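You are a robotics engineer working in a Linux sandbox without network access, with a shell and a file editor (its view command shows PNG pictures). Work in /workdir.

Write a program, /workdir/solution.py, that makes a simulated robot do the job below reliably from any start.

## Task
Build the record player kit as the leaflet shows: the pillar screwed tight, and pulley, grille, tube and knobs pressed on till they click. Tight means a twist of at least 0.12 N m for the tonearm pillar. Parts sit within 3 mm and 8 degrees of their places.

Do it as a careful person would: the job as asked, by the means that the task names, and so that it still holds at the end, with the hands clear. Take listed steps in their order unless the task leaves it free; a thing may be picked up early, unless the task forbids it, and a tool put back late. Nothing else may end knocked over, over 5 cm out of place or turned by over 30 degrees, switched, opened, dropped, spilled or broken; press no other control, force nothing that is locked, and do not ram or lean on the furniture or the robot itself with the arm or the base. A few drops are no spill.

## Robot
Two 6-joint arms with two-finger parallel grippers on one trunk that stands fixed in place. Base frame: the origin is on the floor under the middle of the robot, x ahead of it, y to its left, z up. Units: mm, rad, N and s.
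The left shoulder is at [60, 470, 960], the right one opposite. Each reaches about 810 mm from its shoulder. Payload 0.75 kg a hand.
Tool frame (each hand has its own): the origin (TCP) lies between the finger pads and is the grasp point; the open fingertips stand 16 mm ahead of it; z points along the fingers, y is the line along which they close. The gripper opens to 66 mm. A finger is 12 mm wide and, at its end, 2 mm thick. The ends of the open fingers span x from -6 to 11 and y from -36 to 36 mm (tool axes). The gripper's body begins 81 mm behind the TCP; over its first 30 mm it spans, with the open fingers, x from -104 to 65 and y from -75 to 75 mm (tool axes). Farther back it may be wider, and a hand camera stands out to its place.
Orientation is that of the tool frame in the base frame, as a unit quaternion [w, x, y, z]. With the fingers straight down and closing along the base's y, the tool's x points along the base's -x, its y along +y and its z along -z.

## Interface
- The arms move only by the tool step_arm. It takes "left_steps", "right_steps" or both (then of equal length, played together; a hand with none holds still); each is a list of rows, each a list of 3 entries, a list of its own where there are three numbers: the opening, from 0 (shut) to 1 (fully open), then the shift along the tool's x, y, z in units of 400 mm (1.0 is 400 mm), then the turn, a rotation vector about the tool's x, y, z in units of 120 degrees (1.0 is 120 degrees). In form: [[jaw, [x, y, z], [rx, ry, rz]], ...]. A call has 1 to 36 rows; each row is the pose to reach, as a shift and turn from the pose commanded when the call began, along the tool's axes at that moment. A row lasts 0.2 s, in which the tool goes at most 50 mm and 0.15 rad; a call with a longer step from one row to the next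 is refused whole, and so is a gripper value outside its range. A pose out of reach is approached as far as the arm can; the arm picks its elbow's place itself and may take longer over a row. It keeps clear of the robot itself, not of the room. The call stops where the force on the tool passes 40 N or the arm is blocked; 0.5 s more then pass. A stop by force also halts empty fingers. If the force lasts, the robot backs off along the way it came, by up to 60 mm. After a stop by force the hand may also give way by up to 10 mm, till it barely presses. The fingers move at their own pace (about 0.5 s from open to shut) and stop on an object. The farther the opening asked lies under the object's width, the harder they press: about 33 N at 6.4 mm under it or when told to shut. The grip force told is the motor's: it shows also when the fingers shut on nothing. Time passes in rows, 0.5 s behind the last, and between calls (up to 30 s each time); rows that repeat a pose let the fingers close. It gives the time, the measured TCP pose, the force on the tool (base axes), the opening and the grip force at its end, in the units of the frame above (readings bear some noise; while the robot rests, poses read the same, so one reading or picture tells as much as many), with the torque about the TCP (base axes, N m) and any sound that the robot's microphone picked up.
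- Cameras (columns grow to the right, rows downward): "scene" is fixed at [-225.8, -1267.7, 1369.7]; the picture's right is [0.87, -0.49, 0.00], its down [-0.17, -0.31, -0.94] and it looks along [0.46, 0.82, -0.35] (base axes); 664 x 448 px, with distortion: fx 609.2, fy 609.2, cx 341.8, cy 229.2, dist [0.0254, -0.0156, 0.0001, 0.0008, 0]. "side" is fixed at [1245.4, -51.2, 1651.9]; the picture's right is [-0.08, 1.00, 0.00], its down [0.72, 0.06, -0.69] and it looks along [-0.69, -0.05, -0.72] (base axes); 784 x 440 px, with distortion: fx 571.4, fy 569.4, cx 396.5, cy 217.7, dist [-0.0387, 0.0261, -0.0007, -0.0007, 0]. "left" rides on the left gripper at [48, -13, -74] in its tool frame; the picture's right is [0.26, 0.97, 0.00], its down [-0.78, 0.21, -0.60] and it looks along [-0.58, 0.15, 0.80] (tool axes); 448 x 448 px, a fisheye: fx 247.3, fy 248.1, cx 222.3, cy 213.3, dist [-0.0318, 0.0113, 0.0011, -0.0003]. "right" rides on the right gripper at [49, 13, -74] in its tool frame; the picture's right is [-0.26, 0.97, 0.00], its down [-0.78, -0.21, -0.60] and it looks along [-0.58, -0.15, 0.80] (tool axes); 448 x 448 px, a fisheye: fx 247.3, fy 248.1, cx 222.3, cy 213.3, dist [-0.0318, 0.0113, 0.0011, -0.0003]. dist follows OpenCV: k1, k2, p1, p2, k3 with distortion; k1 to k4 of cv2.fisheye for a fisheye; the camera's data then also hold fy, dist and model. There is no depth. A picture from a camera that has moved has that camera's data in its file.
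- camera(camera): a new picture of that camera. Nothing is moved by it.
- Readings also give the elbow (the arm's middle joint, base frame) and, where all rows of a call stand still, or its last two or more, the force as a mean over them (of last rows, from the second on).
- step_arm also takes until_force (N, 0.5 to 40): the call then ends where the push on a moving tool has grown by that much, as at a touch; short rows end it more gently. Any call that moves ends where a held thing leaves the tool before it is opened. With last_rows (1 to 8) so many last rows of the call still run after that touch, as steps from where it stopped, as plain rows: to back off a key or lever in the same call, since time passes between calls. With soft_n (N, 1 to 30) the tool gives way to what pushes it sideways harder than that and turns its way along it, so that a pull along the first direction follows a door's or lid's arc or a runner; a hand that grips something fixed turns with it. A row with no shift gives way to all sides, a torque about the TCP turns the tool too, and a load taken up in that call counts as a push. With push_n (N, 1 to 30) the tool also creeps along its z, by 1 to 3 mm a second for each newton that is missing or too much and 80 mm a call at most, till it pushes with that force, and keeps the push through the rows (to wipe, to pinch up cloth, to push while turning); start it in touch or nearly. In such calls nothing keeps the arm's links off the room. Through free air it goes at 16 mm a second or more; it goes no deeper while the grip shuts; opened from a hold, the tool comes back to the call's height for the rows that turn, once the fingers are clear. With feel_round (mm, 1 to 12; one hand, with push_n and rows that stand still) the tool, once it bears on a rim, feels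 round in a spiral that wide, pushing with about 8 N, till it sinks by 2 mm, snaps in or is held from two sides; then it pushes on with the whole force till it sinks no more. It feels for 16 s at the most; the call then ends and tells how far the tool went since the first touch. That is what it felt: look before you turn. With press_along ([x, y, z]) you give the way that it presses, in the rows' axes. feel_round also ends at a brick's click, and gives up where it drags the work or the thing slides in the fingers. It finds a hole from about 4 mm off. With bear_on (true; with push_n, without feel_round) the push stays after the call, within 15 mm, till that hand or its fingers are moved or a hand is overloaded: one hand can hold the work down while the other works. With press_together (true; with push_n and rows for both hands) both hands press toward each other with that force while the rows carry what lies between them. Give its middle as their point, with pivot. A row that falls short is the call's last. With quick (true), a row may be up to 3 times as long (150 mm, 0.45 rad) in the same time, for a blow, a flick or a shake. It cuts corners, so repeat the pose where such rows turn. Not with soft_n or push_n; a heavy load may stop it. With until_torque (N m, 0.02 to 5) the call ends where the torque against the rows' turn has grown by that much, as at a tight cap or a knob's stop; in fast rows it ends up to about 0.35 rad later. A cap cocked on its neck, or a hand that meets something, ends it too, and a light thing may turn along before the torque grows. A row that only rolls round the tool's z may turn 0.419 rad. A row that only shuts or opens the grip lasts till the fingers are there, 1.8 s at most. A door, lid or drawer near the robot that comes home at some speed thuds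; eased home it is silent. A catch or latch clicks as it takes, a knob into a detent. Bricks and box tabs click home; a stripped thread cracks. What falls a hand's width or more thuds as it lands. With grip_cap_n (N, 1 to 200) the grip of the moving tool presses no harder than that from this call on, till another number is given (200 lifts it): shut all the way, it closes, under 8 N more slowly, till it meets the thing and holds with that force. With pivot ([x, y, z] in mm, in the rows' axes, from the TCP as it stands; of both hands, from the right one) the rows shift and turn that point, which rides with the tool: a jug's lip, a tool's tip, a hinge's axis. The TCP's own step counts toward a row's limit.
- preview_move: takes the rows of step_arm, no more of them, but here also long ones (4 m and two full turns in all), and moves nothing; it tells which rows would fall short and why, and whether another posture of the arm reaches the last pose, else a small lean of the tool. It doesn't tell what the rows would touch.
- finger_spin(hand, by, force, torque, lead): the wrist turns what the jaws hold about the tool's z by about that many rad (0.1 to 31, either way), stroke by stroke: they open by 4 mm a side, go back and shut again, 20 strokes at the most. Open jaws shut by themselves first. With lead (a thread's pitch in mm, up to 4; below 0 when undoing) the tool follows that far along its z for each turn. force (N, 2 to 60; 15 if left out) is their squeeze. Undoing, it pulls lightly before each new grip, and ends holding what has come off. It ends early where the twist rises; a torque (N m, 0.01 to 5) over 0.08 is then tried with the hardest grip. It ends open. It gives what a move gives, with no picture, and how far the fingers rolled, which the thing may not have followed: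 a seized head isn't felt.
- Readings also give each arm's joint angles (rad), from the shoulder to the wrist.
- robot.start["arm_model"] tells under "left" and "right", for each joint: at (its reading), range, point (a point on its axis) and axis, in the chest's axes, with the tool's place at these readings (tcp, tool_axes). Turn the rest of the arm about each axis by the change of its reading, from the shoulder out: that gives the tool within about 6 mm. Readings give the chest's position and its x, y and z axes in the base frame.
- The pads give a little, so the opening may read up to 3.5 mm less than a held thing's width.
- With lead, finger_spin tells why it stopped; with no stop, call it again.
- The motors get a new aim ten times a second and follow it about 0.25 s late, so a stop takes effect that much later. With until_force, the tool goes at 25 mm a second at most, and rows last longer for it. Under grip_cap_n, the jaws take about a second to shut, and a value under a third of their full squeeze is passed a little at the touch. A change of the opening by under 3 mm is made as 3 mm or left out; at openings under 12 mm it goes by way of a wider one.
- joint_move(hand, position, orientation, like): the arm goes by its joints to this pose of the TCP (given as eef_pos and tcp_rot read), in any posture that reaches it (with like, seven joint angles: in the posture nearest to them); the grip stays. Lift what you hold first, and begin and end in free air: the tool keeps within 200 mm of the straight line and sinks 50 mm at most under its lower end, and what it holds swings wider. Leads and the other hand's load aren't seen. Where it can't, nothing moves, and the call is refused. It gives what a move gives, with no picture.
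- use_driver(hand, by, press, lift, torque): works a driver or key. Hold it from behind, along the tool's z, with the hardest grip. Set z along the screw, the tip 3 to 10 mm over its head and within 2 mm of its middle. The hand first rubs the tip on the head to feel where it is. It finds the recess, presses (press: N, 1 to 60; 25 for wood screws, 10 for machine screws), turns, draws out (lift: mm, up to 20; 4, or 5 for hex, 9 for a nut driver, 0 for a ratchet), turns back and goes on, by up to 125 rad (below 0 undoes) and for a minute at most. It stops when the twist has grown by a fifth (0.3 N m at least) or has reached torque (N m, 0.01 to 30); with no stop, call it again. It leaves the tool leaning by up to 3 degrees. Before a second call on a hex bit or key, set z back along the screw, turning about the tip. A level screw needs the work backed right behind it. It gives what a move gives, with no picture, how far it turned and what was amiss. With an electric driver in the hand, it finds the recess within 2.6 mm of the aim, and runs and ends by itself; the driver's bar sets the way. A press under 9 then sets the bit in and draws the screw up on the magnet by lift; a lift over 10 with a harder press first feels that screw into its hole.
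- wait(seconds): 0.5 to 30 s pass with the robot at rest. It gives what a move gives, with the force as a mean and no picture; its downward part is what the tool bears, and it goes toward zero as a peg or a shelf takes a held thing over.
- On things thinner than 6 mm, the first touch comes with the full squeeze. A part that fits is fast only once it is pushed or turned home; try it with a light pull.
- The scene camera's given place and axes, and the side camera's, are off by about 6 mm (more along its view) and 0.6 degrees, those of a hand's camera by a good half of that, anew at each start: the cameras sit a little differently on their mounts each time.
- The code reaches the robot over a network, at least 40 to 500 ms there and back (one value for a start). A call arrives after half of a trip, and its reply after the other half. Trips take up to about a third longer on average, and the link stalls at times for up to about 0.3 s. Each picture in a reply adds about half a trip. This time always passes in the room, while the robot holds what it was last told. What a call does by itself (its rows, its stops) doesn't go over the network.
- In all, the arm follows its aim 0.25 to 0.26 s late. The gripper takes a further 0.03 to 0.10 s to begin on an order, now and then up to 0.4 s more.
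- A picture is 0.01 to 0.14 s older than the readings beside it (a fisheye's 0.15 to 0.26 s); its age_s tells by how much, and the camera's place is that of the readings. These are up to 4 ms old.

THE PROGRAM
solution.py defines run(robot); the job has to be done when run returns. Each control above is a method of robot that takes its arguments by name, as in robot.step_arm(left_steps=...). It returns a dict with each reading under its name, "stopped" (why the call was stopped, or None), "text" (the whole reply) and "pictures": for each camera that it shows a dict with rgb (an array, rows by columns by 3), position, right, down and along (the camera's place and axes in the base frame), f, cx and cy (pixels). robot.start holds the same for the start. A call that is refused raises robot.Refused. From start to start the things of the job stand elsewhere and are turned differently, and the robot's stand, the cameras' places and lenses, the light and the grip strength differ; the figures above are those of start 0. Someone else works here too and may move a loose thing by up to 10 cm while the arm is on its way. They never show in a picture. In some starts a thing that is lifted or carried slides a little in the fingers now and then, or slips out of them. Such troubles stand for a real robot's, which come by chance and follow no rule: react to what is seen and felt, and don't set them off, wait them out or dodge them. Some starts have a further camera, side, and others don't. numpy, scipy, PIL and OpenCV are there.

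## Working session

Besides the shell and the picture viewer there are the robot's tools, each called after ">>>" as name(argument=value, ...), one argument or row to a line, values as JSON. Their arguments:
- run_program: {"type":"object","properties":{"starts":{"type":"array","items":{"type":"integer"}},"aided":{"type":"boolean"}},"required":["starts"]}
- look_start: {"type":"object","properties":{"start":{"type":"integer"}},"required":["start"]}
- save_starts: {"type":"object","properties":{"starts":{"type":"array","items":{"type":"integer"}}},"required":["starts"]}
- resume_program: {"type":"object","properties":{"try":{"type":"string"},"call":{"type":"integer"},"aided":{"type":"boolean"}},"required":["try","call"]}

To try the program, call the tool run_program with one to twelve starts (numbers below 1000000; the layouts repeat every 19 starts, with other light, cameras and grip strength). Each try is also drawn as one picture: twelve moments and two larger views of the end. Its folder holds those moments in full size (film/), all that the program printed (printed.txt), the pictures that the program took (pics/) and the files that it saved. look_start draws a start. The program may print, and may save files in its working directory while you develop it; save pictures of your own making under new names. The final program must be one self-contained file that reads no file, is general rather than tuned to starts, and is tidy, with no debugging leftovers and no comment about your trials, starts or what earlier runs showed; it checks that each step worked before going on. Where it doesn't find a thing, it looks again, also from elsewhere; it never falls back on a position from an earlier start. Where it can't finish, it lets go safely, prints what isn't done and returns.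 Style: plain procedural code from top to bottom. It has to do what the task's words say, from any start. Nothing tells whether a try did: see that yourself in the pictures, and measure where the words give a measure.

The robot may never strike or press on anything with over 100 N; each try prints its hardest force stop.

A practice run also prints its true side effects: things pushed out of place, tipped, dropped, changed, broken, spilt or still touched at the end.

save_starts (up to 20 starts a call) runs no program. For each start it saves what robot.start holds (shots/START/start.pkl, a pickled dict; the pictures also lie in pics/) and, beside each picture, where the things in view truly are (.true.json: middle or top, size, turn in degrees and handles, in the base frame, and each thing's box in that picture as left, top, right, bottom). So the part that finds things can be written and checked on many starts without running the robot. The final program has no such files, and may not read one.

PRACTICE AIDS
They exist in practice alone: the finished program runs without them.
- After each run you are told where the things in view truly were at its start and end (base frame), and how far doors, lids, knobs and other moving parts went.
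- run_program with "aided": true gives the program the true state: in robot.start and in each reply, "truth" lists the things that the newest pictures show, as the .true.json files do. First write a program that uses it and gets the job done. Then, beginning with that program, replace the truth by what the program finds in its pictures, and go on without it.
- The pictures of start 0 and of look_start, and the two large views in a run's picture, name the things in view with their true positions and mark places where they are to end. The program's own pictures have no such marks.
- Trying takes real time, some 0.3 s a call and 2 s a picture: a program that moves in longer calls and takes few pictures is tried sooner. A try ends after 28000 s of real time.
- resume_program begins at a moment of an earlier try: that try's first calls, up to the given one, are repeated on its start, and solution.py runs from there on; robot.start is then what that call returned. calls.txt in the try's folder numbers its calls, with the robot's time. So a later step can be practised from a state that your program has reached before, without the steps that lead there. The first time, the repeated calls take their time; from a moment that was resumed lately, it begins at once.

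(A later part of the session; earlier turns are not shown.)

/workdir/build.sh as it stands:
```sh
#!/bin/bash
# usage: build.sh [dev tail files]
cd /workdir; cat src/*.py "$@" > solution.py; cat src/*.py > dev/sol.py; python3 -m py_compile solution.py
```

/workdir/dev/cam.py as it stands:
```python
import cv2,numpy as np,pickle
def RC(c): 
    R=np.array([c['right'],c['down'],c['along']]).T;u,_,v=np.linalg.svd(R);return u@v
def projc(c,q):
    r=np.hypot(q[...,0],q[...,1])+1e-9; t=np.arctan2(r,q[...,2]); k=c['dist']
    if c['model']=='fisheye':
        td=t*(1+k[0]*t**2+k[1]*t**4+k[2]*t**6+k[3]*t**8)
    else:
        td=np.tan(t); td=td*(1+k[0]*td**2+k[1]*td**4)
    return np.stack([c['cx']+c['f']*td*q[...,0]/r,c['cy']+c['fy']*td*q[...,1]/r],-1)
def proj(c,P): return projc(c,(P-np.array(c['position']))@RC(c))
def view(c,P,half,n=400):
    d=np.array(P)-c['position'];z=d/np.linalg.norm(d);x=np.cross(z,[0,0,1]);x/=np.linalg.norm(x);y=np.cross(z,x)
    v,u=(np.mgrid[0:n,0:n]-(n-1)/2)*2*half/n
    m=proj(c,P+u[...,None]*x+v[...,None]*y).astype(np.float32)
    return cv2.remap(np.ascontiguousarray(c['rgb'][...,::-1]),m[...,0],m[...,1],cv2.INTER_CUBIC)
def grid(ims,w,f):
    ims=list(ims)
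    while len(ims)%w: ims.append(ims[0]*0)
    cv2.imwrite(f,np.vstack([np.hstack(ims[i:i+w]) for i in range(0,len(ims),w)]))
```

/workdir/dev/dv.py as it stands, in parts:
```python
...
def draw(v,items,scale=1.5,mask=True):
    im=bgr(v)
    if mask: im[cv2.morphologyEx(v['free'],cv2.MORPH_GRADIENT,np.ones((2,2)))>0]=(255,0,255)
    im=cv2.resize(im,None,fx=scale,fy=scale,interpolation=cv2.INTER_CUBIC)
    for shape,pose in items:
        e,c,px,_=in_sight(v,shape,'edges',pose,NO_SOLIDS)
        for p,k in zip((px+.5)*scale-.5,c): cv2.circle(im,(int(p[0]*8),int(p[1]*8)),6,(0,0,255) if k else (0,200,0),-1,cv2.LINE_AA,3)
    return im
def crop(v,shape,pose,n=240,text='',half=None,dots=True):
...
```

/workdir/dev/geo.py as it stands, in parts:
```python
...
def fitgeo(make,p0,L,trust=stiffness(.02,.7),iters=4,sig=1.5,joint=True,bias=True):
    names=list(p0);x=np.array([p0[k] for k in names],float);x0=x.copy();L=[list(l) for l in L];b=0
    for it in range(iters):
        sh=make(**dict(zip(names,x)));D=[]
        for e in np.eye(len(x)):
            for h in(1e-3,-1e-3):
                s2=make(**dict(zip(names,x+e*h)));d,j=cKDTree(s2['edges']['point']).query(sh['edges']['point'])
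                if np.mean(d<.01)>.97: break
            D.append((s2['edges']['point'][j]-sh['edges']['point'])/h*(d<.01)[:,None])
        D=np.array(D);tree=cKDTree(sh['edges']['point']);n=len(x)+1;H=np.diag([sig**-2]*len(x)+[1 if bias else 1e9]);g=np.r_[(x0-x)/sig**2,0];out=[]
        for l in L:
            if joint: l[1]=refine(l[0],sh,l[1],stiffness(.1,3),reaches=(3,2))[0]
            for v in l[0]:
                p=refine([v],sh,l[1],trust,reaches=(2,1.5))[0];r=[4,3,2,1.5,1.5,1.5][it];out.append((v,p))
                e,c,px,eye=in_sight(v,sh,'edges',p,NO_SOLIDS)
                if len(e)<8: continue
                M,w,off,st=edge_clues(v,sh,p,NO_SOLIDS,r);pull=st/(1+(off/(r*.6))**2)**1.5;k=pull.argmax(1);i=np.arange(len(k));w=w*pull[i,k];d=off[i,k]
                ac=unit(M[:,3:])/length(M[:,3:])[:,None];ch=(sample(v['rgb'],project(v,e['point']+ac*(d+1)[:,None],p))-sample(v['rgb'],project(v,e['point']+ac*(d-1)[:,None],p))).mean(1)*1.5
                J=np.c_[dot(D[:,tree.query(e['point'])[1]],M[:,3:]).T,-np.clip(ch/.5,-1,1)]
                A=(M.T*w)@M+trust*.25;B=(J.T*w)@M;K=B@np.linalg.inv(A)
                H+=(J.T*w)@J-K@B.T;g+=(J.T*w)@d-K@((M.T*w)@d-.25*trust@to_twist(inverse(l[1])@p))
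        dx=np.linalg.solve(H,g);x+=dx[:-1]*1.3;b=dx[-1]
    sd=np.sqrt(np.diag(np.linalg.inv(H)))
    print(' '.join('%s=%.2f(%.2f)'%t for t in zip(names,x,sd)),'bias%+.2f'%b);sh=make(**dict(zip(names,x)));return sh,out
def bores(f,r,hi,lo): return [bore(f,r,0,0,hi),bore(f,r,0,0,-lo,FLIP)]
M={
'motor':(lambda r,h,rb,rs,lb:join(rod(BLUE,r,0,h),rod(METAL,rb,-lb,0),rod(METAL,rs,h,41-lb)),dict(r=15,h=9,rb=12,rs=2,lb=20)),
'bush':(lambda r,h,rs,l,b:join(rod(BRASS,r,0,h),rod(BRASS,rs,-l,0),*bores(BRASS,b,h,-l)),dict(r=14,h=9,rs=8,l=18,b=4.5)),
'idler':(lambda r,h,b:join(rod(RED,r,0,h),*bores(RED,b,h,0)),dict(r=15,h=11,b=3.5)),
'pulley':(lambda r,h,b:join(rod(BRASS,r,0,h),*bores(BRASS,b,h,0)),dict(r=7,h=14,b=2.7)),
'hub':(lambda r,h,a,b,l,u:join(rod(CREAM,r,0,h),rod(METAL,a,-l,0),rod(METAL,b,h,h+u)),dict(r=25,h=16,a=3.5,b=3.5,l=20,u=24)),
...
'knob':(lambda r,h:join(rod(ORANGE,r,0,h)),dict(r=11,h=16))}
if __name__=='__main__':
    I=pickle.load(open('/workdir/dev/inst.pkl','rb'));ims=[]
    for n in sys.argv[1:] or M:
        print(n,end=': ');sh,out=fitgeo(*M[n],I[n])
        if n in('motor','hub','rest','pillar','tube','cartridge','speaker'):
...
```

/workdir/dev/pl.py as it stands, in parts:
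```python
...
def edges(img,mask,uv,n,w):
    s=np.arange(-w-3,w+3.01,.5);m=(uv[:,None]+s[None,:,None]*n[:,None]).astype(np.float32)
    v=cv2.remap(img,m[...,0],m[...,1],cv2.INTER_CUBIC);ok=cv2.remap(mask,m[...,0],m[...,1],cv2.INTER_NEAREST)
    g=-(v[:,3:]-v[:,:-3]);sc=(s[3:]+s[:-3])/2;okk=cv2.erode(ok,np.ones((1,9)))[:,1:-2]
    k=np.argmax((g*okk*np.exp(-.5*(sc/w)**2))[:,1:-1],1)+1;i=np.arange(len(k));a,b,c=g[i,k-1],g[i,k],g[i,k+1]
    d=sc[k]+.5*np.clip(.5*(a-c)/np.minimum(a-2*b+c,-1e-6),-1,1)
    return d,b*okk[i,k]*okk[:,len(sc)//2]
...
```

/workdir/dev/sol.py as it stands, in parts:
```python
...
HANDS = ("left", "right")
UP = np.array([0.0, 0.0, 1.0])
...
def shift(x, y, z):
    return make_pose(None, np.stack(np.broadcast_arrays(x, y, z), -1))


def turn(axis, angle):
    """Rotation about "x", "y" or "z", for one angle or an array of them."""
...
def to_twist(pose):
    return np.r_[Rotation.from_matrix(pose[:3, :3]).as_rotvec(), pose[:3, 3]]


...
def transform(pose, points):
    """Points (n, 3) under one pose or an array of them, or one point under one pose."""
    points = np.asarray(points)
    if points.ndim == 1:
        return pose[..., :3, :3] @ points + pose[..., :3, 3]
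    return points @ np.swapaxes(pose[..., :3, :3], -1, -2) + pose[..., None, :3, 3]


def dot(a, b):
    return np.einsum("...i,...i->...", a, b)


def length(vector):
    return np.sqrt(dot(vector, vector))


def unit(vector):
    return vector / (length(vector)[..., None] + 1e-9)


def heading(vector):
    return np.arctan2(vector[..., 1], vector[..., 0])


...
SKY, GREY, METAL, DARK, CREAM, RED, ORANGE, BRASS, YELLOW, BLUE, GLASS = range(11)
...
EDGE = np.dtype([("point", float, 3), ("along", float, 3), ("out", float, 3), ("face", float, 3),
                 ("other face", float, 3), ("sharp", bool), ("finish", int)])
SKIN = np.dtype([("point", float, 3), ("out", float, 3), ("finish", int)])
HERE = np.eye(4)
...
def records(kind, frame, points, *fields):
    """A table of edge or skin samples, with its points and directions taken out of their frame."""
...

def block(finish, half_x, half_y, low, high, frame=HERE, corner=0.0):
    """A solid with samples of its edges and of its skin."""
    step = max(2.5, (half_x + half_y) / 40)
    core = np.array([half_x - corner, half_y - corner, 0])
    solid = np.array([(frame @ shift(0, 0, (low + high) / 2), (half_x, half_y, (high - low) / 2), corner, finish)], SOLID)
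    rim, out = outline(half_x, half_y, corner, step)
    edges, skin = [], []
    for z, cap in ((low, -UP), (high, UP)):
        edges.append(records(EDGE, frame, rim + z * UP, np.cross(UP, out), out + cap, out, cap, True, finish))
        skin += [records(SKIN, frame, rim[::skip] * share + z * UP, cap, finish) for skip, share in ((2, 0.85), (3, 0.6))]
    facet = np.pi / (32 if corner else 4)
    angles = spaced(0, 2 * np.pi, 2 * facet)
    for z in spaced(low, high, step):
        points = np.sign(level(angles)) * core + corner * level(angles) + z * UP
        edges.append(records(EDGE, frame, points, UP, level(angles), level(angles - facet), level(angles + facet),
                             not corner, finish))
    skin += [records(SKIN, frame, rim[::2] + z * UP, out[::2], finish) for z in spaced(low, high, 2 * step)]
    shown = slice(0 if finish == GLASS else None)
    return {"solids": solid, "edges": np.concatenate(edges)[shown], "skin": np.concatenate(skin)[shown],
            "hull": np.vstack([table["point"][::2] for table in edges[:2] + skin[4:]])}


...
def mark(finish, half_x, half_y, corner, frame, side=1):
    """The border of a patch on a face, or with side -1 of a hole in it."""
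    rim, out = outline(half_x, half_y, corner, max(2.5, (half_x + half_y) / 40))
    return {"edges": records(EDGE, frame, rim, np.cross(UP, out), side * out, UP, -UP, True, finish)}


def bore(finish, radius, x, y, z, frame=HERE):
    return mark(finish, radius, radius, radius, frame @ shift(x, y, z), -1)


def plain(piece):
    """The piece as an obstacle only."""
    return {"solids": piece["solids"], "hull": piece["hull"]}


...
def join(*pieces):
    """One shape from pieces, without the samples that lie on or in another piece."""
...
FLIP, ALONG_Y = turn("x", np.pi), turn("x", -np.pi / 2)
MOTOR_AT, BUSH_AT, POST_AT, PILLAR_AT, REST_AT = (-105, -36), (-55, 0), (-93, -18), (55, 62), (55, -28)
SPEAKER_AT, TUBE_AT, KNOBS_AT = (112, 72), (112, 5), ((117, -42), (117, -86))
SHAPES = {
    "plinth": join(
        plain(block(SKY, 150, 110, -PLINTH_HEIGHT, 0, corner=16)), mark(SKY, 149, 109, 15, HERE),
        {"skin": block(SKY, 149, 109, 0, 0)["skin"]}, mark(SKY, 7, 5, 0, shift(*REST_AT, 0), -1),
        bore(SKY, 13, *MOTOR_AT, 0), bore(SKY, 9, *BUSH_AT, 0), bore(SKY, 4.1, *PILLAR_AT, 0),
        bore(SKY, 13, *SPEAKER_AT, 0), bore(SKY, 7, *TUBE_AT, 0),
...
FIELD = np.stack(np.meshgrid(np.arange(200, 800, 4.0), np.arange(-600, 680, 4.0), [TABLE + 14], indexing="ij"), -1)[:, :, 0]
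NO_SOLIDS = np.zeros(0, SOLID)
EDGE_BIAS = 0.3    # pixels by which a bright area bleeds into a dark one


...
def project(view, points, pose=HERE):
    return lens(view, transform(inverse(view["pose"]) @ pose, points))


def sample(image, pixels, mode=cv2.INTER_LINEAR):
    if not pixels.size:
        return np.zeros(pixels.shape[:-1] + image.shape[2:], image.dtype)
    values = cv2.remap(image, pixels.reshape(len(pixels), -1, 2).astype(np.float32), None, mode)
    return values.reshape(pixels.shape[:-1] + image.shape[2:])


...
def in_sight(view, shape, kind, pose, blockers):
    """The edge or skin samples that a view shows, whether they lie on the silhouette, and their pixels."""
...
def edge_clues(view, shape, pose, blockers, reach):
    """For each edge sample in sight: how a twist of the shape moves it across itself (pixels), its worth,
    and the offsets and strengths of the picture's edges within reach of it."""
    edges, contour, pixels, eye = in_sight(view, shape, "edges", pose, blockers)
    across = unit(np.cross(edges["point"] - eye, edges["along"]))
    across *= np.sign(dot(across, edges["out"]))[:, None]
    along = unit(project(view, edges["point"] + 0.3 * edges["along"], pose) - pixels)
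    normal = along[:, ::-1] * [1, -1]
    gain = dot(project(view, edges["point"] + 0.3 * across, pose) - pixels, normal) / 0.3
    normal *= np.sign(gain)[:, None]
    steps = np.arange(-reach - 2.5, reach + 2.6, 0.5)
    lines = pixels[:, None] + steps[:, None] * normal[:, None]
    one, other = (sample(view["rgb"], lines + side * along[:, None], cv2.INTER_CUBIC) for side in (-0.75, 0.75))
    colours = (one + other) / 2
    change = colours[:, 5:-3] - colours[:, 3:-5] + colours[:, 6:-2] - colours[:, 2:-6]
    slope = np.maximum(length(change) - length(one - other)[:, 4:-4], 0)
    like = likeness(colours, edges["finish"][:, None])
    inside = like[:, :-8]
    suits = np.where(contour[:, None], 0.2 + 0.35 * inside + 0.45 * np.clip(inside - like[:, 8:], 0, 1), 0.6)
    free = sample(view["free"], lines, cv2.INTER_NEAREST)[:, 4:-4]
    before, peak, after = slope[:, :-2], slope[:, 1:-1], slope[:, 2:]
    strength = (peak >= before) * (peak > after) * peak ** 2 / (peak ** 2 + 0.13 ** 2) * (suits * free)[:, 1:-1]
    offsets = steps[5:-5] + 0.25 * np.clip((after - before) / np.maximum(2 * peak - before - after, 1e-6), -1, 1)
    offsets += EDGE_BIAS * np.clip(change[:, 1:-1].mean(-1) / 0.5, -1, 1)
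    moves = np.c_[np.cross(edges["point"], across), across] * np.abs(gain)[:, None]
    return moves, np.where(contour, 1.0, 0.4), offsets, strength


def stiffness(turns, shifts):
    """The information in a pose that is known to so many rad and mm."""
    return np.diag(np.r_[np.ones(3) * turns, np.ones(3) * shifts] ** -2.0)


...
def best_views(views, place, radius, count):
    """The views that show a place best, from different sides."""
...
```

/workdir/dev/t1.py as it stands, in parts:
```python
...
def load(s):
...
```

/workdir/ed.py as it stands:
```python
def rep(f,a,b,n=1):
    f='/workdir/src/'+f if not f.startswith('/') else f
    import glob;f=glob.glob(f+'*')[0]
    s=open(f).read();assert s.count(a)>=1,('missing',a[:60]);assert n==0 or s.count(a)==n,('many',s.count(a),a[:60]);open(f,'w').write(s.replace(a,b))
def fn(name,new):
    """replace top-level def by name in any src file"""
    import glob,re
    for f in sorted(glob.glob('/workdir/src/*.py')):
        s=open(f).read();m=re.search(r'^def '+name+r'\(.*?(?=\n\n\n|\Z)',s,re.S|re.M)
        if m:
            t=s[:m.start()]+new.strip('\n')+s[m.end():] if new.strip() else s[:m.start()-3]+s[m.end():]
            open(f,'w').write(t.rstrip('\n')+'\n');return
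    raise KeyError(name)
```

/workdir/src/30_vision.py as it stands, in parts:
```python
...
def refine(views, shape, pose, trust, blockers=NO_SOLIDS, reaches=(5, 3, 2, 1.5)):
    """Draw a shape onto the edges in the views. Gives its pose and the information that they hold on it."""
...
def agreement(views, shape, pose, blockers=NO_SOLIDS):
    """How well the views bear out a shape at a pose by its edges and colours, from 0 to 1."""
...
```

View /workdir/v/a.png

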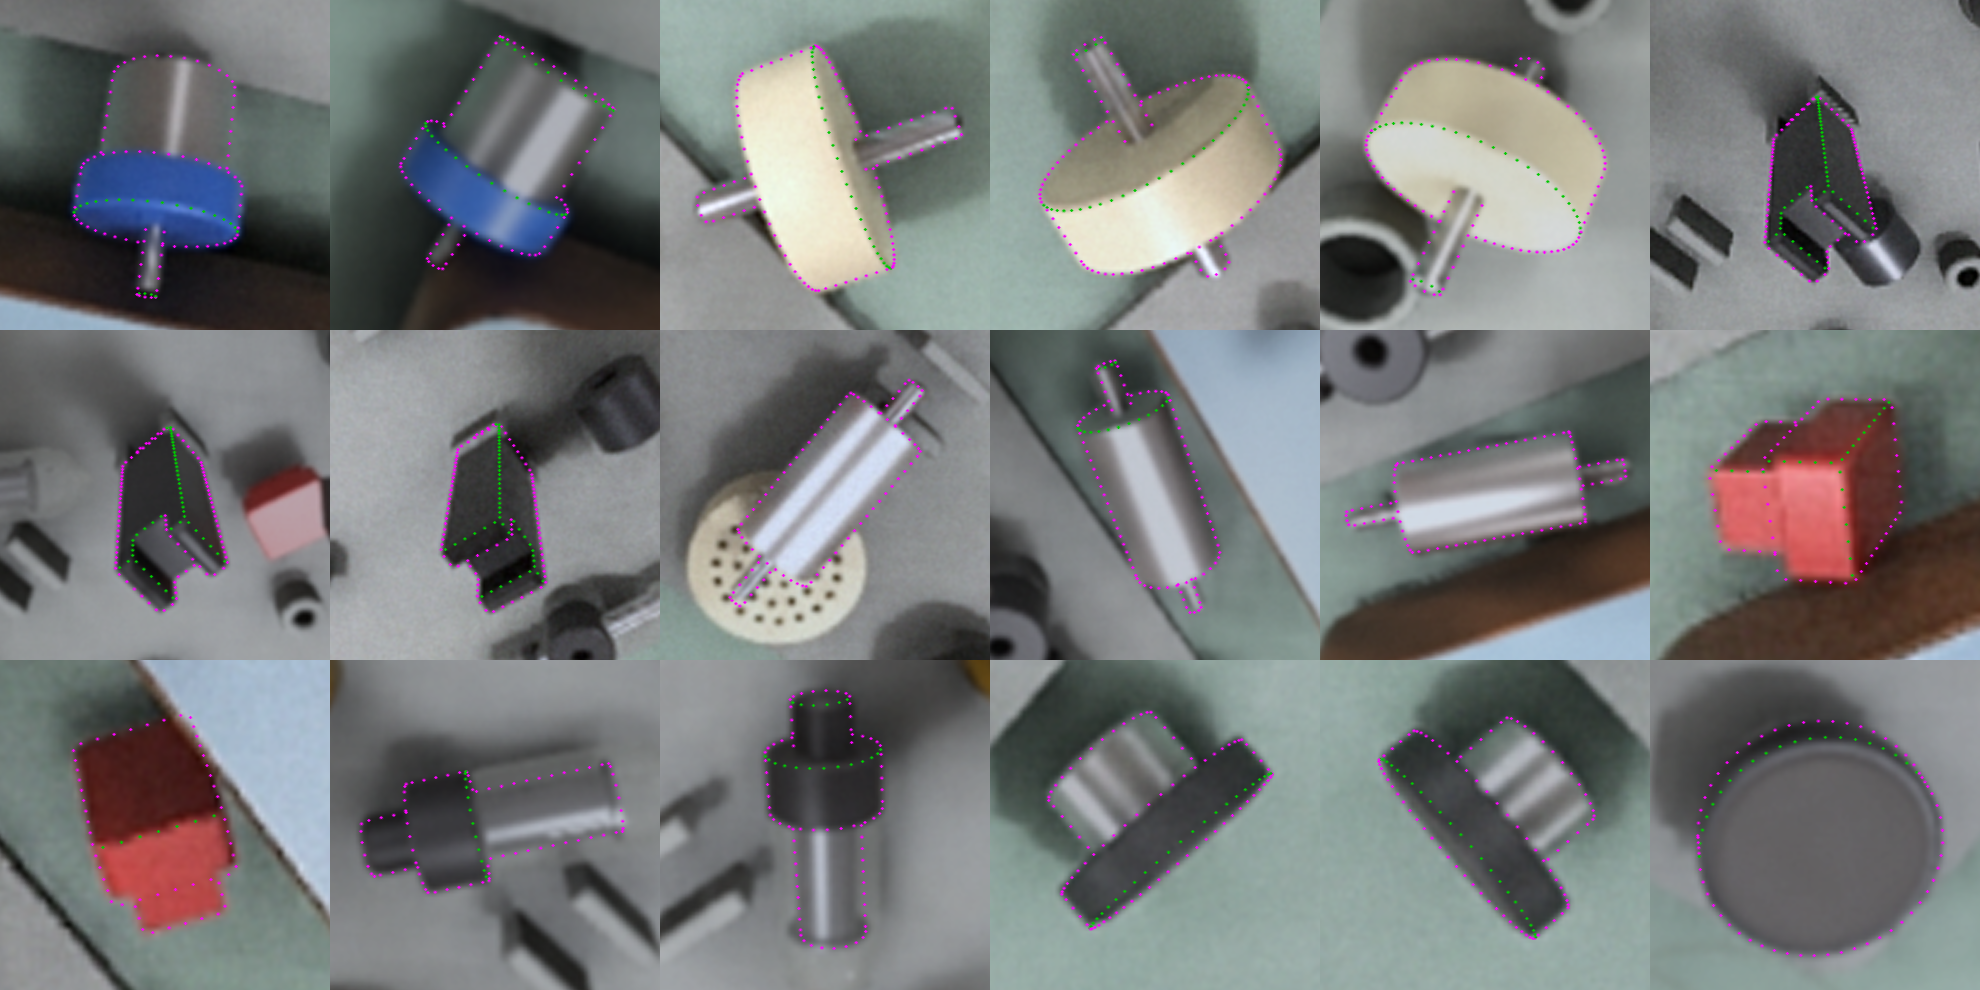

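```bash
cd /workdir && export OMP_NUM_THREADS=1 && python3 - <<'E'
from ed import *
rep('20','''("sharp", bool), ("finish", int)])''','''("sharp", bool), ("finish", int), ("bevel", float)])''')
rep('20','frame=HERE, corner=0.0):','frame=HERE, corner=0.0, bevel=0.8):')
rep('20','out + cap, out, cap, True, finish))','out + cap, out, cap, True, finish, bevel))')
rep('20','not corner, finish))','not corner, finish, 0 if corner else bevel))')
fn('rod','''
def rod(finish, radius, low, high, frame=HERE, bevel=0.8):
    return block(finish, radius, radius, low, high, frame, radius, bevel)
''')
rep('30','EDGE_BIAS = 0.3    # pixels by which a bright area bleeds into a dark one\n','')
rep('30','''    offsets += EDGE_BIAS * np.clip(change[:, 1:-1].mean(-1) / 0.5, -1, 1)
''','''    jut = dot(across, edges["out"])
    offsets += (np.abs(gain) * edges["bevel"] * np.where(contour, jut - 1, 0.3 * jut))[:, None]
''')
s=open('dev/geo.py').read()
a=s.index("M={");b=s.index("if __name__")
s=s[:a]+'''M={
'motor':(lambda k,h,rb,rs,lb:join(rod(BLUE,15,0,h,bevel=k),rod(METAL,rb,-lb,0),rod(METAL,rs,h,41-lb)),dict(k=1,h=9,rb=12,rs=2,lb=20)),
'bush':(lambda k,h,rs,b:join(rod(BRASS,14,0,h,bevel=k),rod(BRASS,rs,h-27,0,bevel=k),*bores(BRASS,b,h,h-27)),dict(k=1,h=9,rs=8,b=4.5)),
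'idler':(lambda k,b:join(rod(RED,15,0,11,bevel=k),*bores(RED,b,11,0)),dict(k=1,b=3)),
'pulley':(lambda k,b:join(rod(BRASS,7,0,14,bevel=k),*bores(BRASS,b,14,0)),dict(k=1,b=2.3)),
'hub':(lambda k,a,b,l,u:join(rod(CREAM,25,0,16,bevel=k),rod(METAL,a,-l,0),rod(METAL,b,16,16+u)),dict(k=.3,a=3.5,b=3.5,l=20,u=23)),
'platter':(lambda r,x,a,b:join(rod(DARK,r,0,10),bore(DARK,a,x,0,10),bore(DARK,a,-x,0,10),bore(DARK,b,0,0,10)),dict(r=85,x=36,a=15,b=4.5)),
'adapter':(lambda k,b:join(rod(YELLOW,19,0,11,bevel=k),*bores(YELLOW,b,11,0)),dict(k=1,b=4)),
'rest':(lambda a,b,h,t,w:join(block(DARK,a,b,0,h),block(DARK,6,4,t-70,0),*[block(DARK,w,b,h,t,shift(x,0,0)) for x in(w-a,a-w)]),dict(a=9,b=7,h=49,t=58,w=2)),
'pillar':(lambda k,h,a,b,l,u:join(rod(METAL,11.5,0,h,bevel=k),rod(METAL,a,-l,0),rod(METAL,b,h,h+u)),dict(k=.3,h=43,a=2.5,b=2,l=12,u=15)),
'tonearm':(lambda r,b,t,zt,c0,c1,rc,s,e,w,wi,y0,y1,y2,y3,lo,hi:join(rod(DARK,r,-8,8),bore(DARK,b,0,0,8),rod(METAL,t,y0,-r,shift(0,0,zt)@ALONG_Y),rod(DARK,rc,c0,c1,shift(0,0,zt)@ALONG_Y),rod(METAL,s,r,e,shift(0,0,zt)@ALONG_Y),
  block(DARK,w,(y0-y3)/2,lo,hi,shift(0,(y0+y3)/2,0),3),mark(DARK,wi,(y1-y2)/2,0,shift(0,(y1+y2)/2,hi),-1)),
  dict(r=11,b=3,t=4,zt=0,c0=14,c1=17,rc=6.5,s=3.5,e=43,w=10.5,wi=6.5,y0=-122,y1=-126.5,y2=-146,y3=-150,lo=-3,hi=3)),
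'counterweight':(lambda k,b:join(rod(DARK,12,0,18,bevel=k),*bores(DARK,b,18,0)),dict(k=1,b=4)),
'cartridge':(lambda k,h,c,d:join(block(RED,9,12,0,h,bevel=k),block(RED,c,d,h-24,0)),dict(k=1,h=12,c=6,d=9)),
'tube':(lambda r,h,p,l,m,t:join(rod(DARK,r,0,h),rod(DARK,p,-l,0),rod(METAL,m,h,t)),dict(r=11,h=12,p=6,l=11,m=7,t=38)),
'speaker':(lambda k,h,m:join(rod(DARK,21,0,h,bevel=k),rod(METAL,m,h-23,0)),dict(k=1,h=9,m=12)),
'grille':(lambda k:join(rod(CREAM,25,0,14,bevel=k)),dict(k=1)),
'knob':(lambda r,k:join(rod(ORANGE,r,0,16,bevel=k)),dict(r=11,k=1))}
'''+s[b:]
s=s.replace("fitgeo(*M[n],I[n])","fitgeo(*M[n],I[n],bias=False)")
s=s.replace("D.append((s2['edges']['point'][j]-sh['edges']['point'])/h*(d<.01)[:,None])","D.append(np.c_[s2['edges']['point'][j]-sh['edges']['point'],s2['edges']['bevel'][j]-sh['edges']['bevel']]/h*(d<.01)[:,None])")
s=s.replace("J=np.c_[dot(D[:,tree.query(e['point'])[1]],M[:,3:]).T,","DD=D[:,tree.query(e['point'])[1]];jut=dot(unit(M[:,3:]),e['out']);J=np.c_[(dot(DD[...,:3],M[:,3:])-DD[...,3]*length(M[:,3:])*np.where(c,jut-1,.3*jut)).T,")
s=s.replace("'%s=%.2f(%.2f)'%t for t in zip(names,x,sd)","'%s=%.2f'%t for t in zip(names,x)")
open('dev/geo.py','w').write(s)
E
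./build.sh dev/tail_collect.py; python3 dev/geo.py; python3 -c "
import json,glob
print({tuple(t['size']) for f in glob.glob('shots/*/pics/*.true.json') for d in [json.load(open(f))] for t in (d if isinstance(d,list) else d['things']) if 'knob' in t['name']})"
cat > dev/geo2.py <<'E'
from geo import *
C=[pickle.load(open(f'/workdir/dev/found{s}.pkl','rb')) for s in (20,21,22,23,24,25,26,28,29)]
L=[([v],v['pose']@v['plinth']) for c in C for v in c['views'] if v['score']>.65 and v['tag']!='first' and length(v['plinth'][:3,3])<280]
def plinth(mx,my,mr,bx,by,br,px,py,pr,sx,sy,sr,tx,ty,tr,rx,ry,ra,rb,w,c):
    return join(plain(block(SKY,150,110,-40,0,corner=16)),mark(SKY,149,w,c,HERE),{'skin':SHAPES['plinth']['skin']},mark(SKY,ra,rb,0,shift(rx,ry,0),-1),bore(SKY,mr,mx,my,0),bore(SKY,br,bx,by,0),bore(SKY,pr,px,py,0),bore(SKY,sr,sx,sy,0),bore(SKY,tr,tx,ty,0))
print(len(L))
for b in(True,False): fitgeo(plinth,dict(mx=-105,my=-36,mr=13,bx=-55,by=0,br=9,px=55,py=62,pr=4.1,sx=112,sy=72,sr=13,tx=112,ty=5,tr=7,rx=55,ry=-28,ra=7,rb=5,w=109,c=15),L,stiffness(.1,10),joint=False,iters=5,bias=b)
ims=[]
for at,mk,p0 in((POST_AT,lambda x,y,r,h,a,t:join(rod(METAL,r,0,h,shift(x,y,0)),rod(METAL,a,h,t,shift(x,y,0))),dict(r=6,h=9,a=2.3,t=24)),)+tuple((k,lambda x,y,r,h,a,t:join(rod(METAL,r,0,h,shift(x,y,0)),rod(METAL,a,h,t,shift(x,y,0))),dict(r=7,h=3,a=3,t=14)) for k in KNOBS_AT):
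    sh,out=fitgeo(mk,dict(x=at[0],y=at[1],**p0),L,stiffness(.0005,.05),joint=False,iters=5,bias=False)
    out=[o for o in out if len(in_sight(o[0],sh,'edges',o[1],NO_SOLIDS)[0])>25]
    out.sort(key=lambda o:length(o[0]['pose'][:3,3]-transform(o[1],np.r_[at,0]))*unit(o[0]['pose'][:3,3]-transform(o[1],np.r_[at,0]))[2]**2);ims+=[crop(v,sh,p,250) for v,p in out[:2]]
grid(ims,6,'/workdir/v/a.png')
E
python3 dev/geo2.py
```

```text
motor: k=1.12 h=9.19 rb=11.84 rs=1.73 lb=19.50 bias-0.00
bush: k=1.05 h=8.75 rs=7.81 b=4.15 bias+0.00
idler: k=1.75 b=2.67 bias+0.00
pulley: k=1.76 b=2.29 bias+0.00
hub: k=0.36 a=3.38 b=3.41 l=20.38 u=22.47 bias-0.00
platter: r=84.27 x=36.22 a=15.68 b=4.83 bias+0.00
adapter: k=1.81 b=3.68 bias-0.00
rest: a=8.82 b=6.86 h=50.67 t=59.01 w=2.17 bias+0.00
pillar: k=1.04 h=43.23 a=1.82 b=1.85 l=11.22 u=14.94 bias-0.00
tonearm: r=10.86 b=2.91 t=3.16 zt=0.06 c0=14.57 c1=17.45 rc=6.88 s=3.87 e=44.01 w=10.60 wi=6.46 y0=-120.18 y1=-126.83 y2=-145.32 y3=-149.93 lo=-3.14 hi=1.21 bias-0.00
counterweight: k=2.21 b=3.89 bias+0.00
cartridge: k=0.88 h=10.85 c=5.06 d=8.65 bias+0.00
tube: r=10.67 h=11.82 p=5.53 l=9.60 m=6.48 t=38.03 bias-0.00
speaker: k=1.76 h=9.21 m=12.05 bias+0.00
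grille: k=0.18 bias+0.00
knob: r=11.08 k=1.17 bias-0.00
set()
85
mx=-105.17 my=-36.04 mr=13.38 bx=-55.02 by=-0.09 br=9.34 px=55.13 py=62.11 pr=4.34 sx=112.20 sy=72.10 sr=13.57 tx=112.18 ty=5.05 tr=7.40 rx=55.15 ry=-28.03 ra=7.55 rb=5.49 w=108.98 c=15.54 bias+0.51
mx=-104.94 my=-35.91 mr=12.73 bx=-54.93 by=-0.06 br=8.73 px=54.97 py=61.99 pr=3.70 sx=111.91 sy=71.96 sr=12.91 tx=111.86 ty=5.09 tr=6.78 rx=54.97 ry=-27.90 ra=6.91 rb=4.88 w=109.07 c=15.99 bias+0.00
x=-92.00 y=-17.27 r=6.06 h=11.98 a=2.50 t=23.26 bias+0.00
x=116.98 y=-40.08 r=6.55 h=3.06 a=3.07 t=13.79 bias-0.00
x=117.07 y=-83.98 r=6.66 h=2.95 a=3.05 t=14.02 bias-0.00
```

View /workdir/v/a.png

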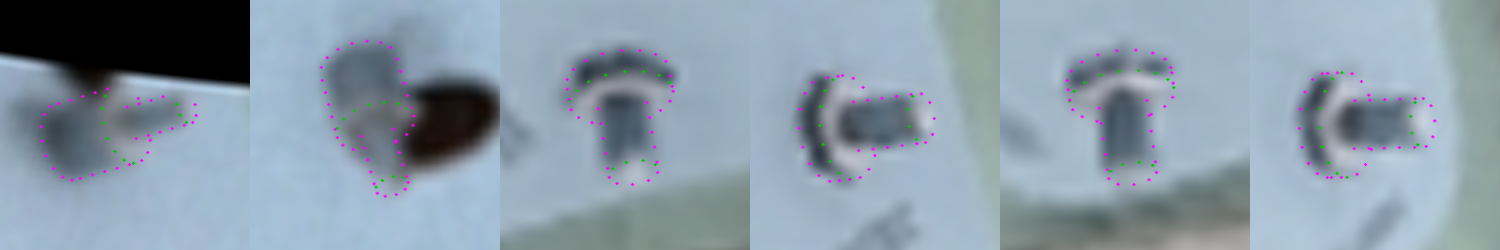

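```bash
cd /workdir && export OMP_NUM_THREADS=1 && python3 - <<'E'
from ed import *
rep('30','''    change = colours[:, 5:-3] - colours[:, 3:-5] + colours[:, 6:-2] - colours[:, 2:-6]
    slope = np.maximum(length(change) - length(one - other)[:, 4:-4], 0)
''','''    light = np.maximum(colours, 0) ** GAMMA
    slope = length(light[:, 5:-3] - light[:, 3:-5] + light[:, 6:-2] - light[:, 2:-6])
    contrast = np.maximum(length(colours[:, 7:-1] - colours[:, 1:-7]) - length(one - other)[:, 4:-4], 0)
    contrast /= 0.05 + 0.15 * colours[:, 4:-4].max(-1)
''')
rep('30','''* peak ** 2 / (peak ** 2 + 0.13 ** 2) * (suits * free)[:, 1:-1]''','''* (suits * free * contrast ** 2 / (1 + contrast ** 2))[:, 1:-1]''')
rep('30','NO_SOLIDS = ','GAMMA = 2.0\nNO_SOLIDS = ')
E
./build.sh dev/tail_collect.py
cat > dev/geo3.py <<'E'
exec(open('/workdir/dev/geo2.py').read().split('print(len(L))')[0])
for g in(1.6,2.2):
    sol.GAMMA=g;fitgeo(plinth,dict(mx=-105,my=-36,mr=13,bx=-55,by=0,br=9,px=55,py=62,pr=4.1,sx=112,sy=72,sr=13,tx=112,ty=5,tr=7,rx=55,ry=-28,ra=7,rb=5,w=109,c=15),L,stiffness(.1,10),joint=False,iters=5,bias=True)
ims=[]
for n in('left tray','right tray'):
    for z in(0,10):
        y,x=np.mgrid[140:-140:-.65,-165:165:.65];S=[]
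        for c in C:
            G=transform(c['poses'][n],np.stack([x,y,x*0+z],-1));A=0;W=1e-9
            for v in c['views']:
                if v['joints'][2]<.5: continue
                px=project(v,G);s=v['pose'][:3,3]-G;w=sample(v['free'],px)*(150*s[...,2]/dot(s,s))**8;A=A+w[...,None]*sample(v['rgb'],px);W=W+w
            S.append(A/W[...,None])
        im=bgr({'rgb':np.median(S,0)})
        for k in range(-150,151,50): cv2.line(im,(int((k+165)/.65),0),(int((k+165)/.65),12),(0,0,255));cv2.line(im,(0,int((140-k)/.65)),(12,int((140-k)/.65)),(0,0,255))
        ims.append(im)
    print(n,[np.r_[c['poses'][n][:2,3],np.degrees(heading(c['poses'][n][:3,0]))].round().astype(int).tolist() for c in C])
grid(ims,4,'/workdir/v/a.png')
E
python3 dev/geo3.py
```

```text
mx=-105.12 my=-36.02 mr=13.38 bx=-55.00 by=-0.07 br=9.37 px=55.08 py=62.07 pr=4.34 sx=112.11 sy=72.05 sr=13.58 tx=112.08 ty=5.05 tr=7.42 rx=55.09 ry=-27.99 ra=7.37 rb=5.37 w=108.99 c=15.56 bias+0.25
mx=-105.11 my=-36.02 mr=13.42 bx=-55.00 by=-0.06 br=9.42 px=55.07 py=62.07 pr=4.38 sx=112.10 sy=72.06 sr=13.63 tx=112.07 ty=5.04 tr=7.47 rx=55.08 ry=-28.00 ra=7.40 rb=5.40 w=108.99 c=15.55 bias+0.09
left tray [[553, 281, 1], [557, 277, 1], [554, 277, 0], [550, 333, 1], [551, 373, -1], [564, 270, -2], [551, 277, 0], [547, 405, 3], [542, 275, 1]]
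right tray [[557, -339, 0], [548, -339, 0], [549, -343, 0], [558, -289, 1], [543, -246, -1], [549, -349, -1], [550, -342, 0], [551, -242, 0], [542, -342, 0]]
```

View /workdir/v/a.png

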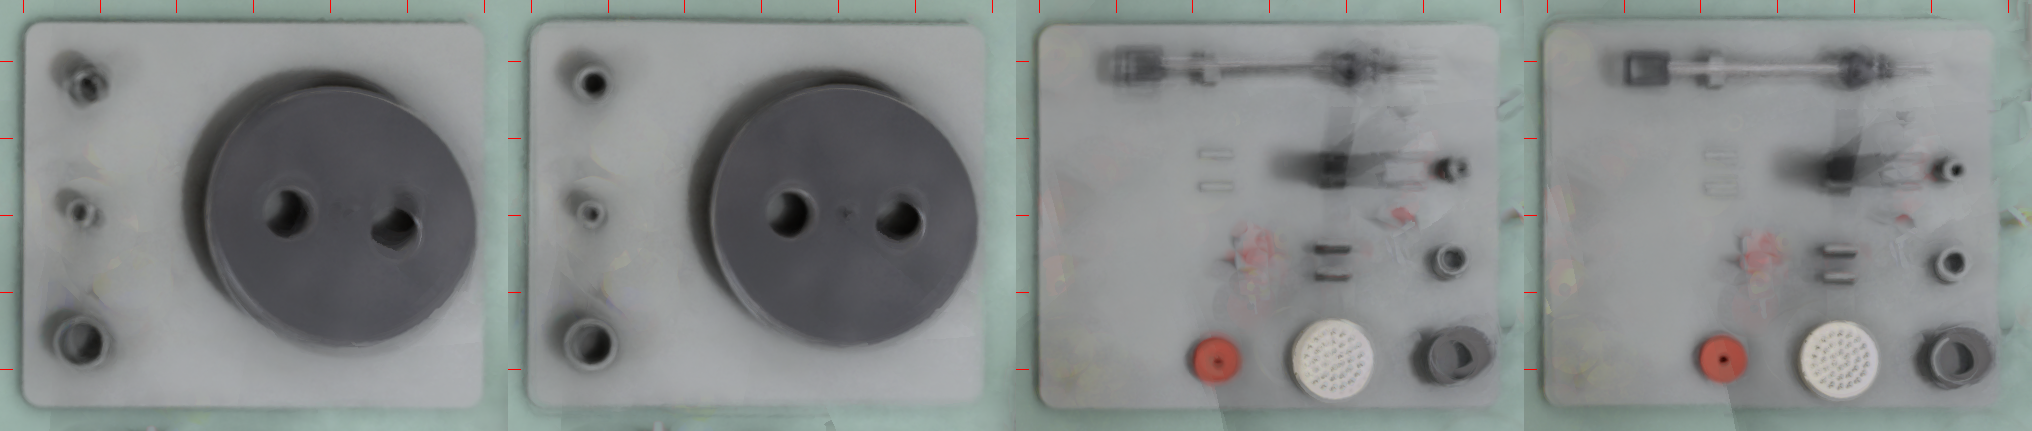

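```bash
cd /workdir && export OMP_NUM_THREADS=1 && sed -i 's/^GAMMA = 2.0/GAMMA = 2.2/' src/30_vision.py && ./build.sh dev/tail_collect.py && (python3 dev/geo.py | sed 's/bias.*//' &
cat > dev/geo3.py <<'E'
from geo import *
C=[pickle.load(open(f'/workdir/dev/found{s}.pkl','rb')) for s in (20,21,22,23,24,25,26,28,29)]
ims=[]
def go(n,mk,p0):
    L=[(best_views([v for v in c['views'] if v['joints'][2]>.5],transform(c['poses'][n],np.r_[p0['x'],p0['y'],10]),15,6),c['poses'][n]) for c in C]
    sh,out=fitgeo(mk,p0,L,stiffness(.001,[1.,1.,.4]),joint=False,iters=6,bias=False,sig=4)
    out.sort(key=lambda o:-agreement([o[0]],sh,o[1])*(1.2-unit(o[0]['pose'][:3,3]-transform(o[1],np.r_[p0['x'],p0['y'],0]))[2]));ims.append(crop(out[0][0],sh,out[0][1],200))
ring=lambda x,y,r,b,h:join(rod(GREY,r,0,h,shift(x,y,0)),bore(GREY,b,x,y,h))
for n,*p in(('left tray',-110,82,13.5,9.5,19),('left tray',-110,0,8.5,4.5,21),('left tray',-110,-83,17.5,13.5,21),('right tray',115,30,8,4.5,13),('right tray',115,-30,11,7.5,12),('right tray',115,-93,17.5,13.5,15)): go(n,ring,dict(zip('xyrbh',p)))
rails=lambda x,y,d,a,h:join(*[block(GREY,a,2,0,h,shift(x,y+s*d,0)) for s in(-1,1)])
for p in((40,-31,8.5,11,13),(-35,30,11,10,3),(-44,95,8,5,20)): go('right tray',rails,dict(zip('xydah',p)))
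grid(ims,9,'/workdir/v/b.png')
def line(a,b,out):
    a,b=np.array(a,float),np.array(b,float);return records(EDGE,HERE,np.linspace(a,b,10)[1:-1],unit(b-a),np.array(out),-UP,UP,True,DARK)
def tips(a0,a1,z,c0,c1):
    return {'solids':NO_SOLIDS,'edges':np.concatenate([l for s in(-1,1) for l in(line((a0,33*s,z),(a1,34.5*s,-5),(-1,0,0)),line((a0,33*s,z),(8,33*s,z),(0,0,1)),line((c0,35*s,z),(c1,45*s,-5),(0,s,0)))])}
L=[]
for c in C:
    for h in HANDS:
        V=[v for v in c['views'] if v['hand']==h];L.append(([dict(V[0],rgb=np.median([v['rgb'] for v in V],0),pose=c[h]['mount'],free=np.ones((448,448),np.uint8))],HERE))
sh,out=fitgeo(tips,dict(a0=-1.3,a1=-7,z=15.3,c0=8.8,c1=12.5),L,stiffness(.004,1),joint=False,iters=6,bias=False)
R=[refine([v],sh,HERE,stiffness(.004,3),reaches=(8,5,3,2,1.5)) for v,p in out];E=np.array([to_twist(r[0]) for r in R]);print(E.mean(0),E.std(0),np.sqrt(np.diag(np.linalg.inv(R[0][1]+stiffness(.004,30)))))
grid([draw(v,[(sh,r[0])],2,False)[220:440,180:700] for (v,p),r in zip(out[:4],R)],4,'/workdir/v/c.png')
a,b=cv2.imread('/workdir/v/b.png'),cv2.imread('/workdir/v/c.png');cv2.imwrite('/workdir/v/b.png',np.vstack([a,b[:,:a.shape[1]]]))
E
python3 dev/geo3.py > /tmp/o; wait; cat /tmp/o)
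```

```text
motor: k=1.02 h=9.06 rb=11.82 rs=1.46 lb=19.42 
bush: k=0.35 h=8.75 rs=7.89 b=4.65 
idler: k=0.50 b=3.15 
pulley: k=1.03 b=2.63 
hub: k=0.67 a=3.13 b=3.31 l=20.24 u=22.37 
platter: r=84.32 x=36.09 a=15.66 b=4.76 
adapter: k=1.62 b=4.12 
rest: a=9.11 b=7.08 h=49.40 t=57.40 w=2.35 
pillar: k=0.89 h=43.07 a=1.58 b=1.63 l=11.01 u=15.12 
tonearm: r=11.12 b=3.50 t=2.66 zt=-0.09 c0=14.84 c1=17.87 rc=7.22 s=3.78 e=43.74 w=10.64 wi=6.47 y0=-120.15 y1=-126.83 y2=-145.36 y3=-150.16 lo=-4.01 hi=1.90 
counterweight: k=1.46 b=4.45 
cartridge: k=1.19 h=11.85 c=5.57 d=8.63 
tube: r=11.05 h=12.15 p=5.90 l=9.55 m=6.45 t=38.61 
speaker: k=1.17 h=10.04 m=12.35 
grille: k=0.43 
knob: r=10.76 k=0.04 
x=-109.95 y=85.33 r=12.51 b=9.11 h=19.13 bias-0.00
x=-110.28 y=0.61 r=8.71 b=5.11 h=20.84 bias-0.00
x=-110.54 y=-84.45 r=16.59 b=13.08 h=20.88 bias-0.00
x=113.92 y=29.80 r=8.22 b=3.98 h=12.58 bias-0.00
x=114.19 y=-30.47 r=11.07 b=6.87 h=10.73 bias-0.00
x=114.27 y=-93.51 r=17.43 b=12.93 h=14.84 bias+0.00
x=38.82 y=-30.28 d=8.83 a=11.15 h=16.91 bias-0.00
x=-35.73 y=30.41 d=10.50 a=11.77 h=0.38 bias-0.00
x=-40.71 y=94.91 d=8.12 a=4.83 h=14.02 bias-0.00
a0=-1.66 a1=-8.02 z=15.90 c0=8.43 c1=12.29 bias-0.00
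[ 0.    0.   -0.   -0.2   0.18  0.08] [0.   0.   0.   0.18 0.25 0.7 ] [0.   0.   0.   0.08 0.09 0.19]
```

View /workdir/v/b.png

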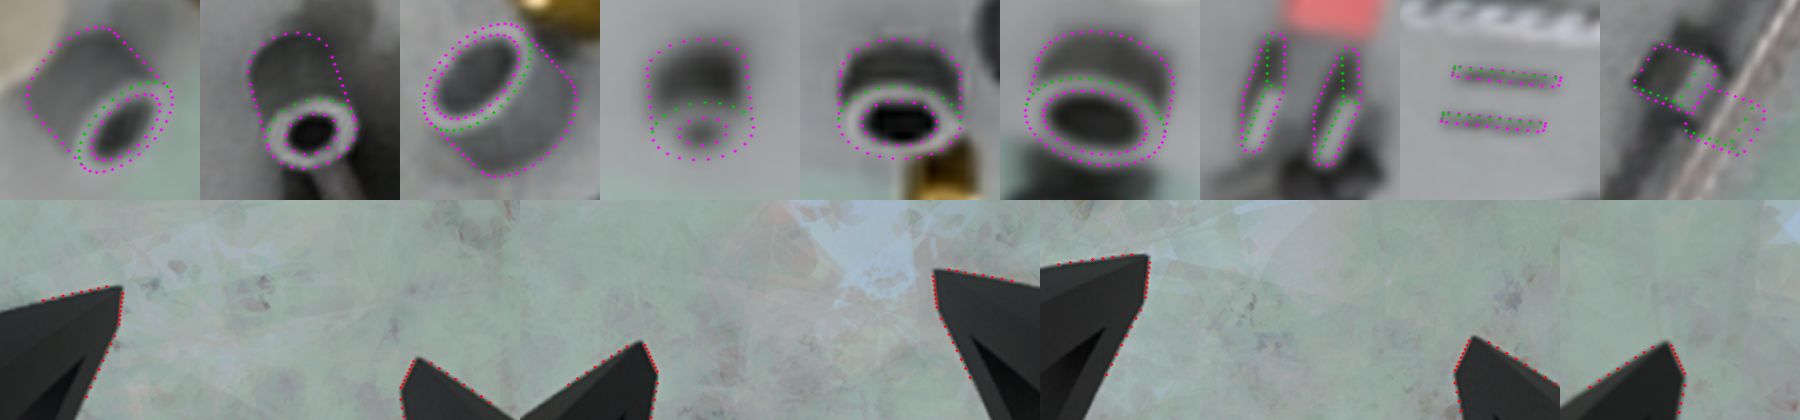

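```bash
cd /workdir && export OMP_NUM_THREADS=1 && cat > dev/t2.py <<'E'
from dv import *
ims=[]
for s in (20,23,24):
    c=pickle.load(open(f'/workdir/dev/found{s}.pkl','rb'));y0=(c['poses']['left tray'][1,3]+c['poses']['right tray'][1,3])/2
    F=shift(725,y0,740)@turn('y',np.arctan2(145,250));R=transform(F,np.array([[0,-210,0],[0,210,0],[0,210,290],[0,-210,290.]]));R=np.vstack([np.linspace(a,b,30) for a,b in zip(R,np.roll(R,1,0))])
    V=sorted([v for v in c['views'] if v['joints'][2]>.5],key=lambda v:-sample(v['free'],project(v,R)).mean()-(abs(v['pose'][1,3]-y0)/900 if s==24 else 0))[:2]
    for v in V:
        im=draw(v,[],1.4,False)
        for p in project(v,R)*1.4: cv2.circle(im,(int(p[0]),int(p[1])),1,(0,0,255),-1)
        ims.append(im[:540])
grid(ims,3,'/workdir/v/a.png')
E
python3 dev/t2.py
```

```text
(no output)
```

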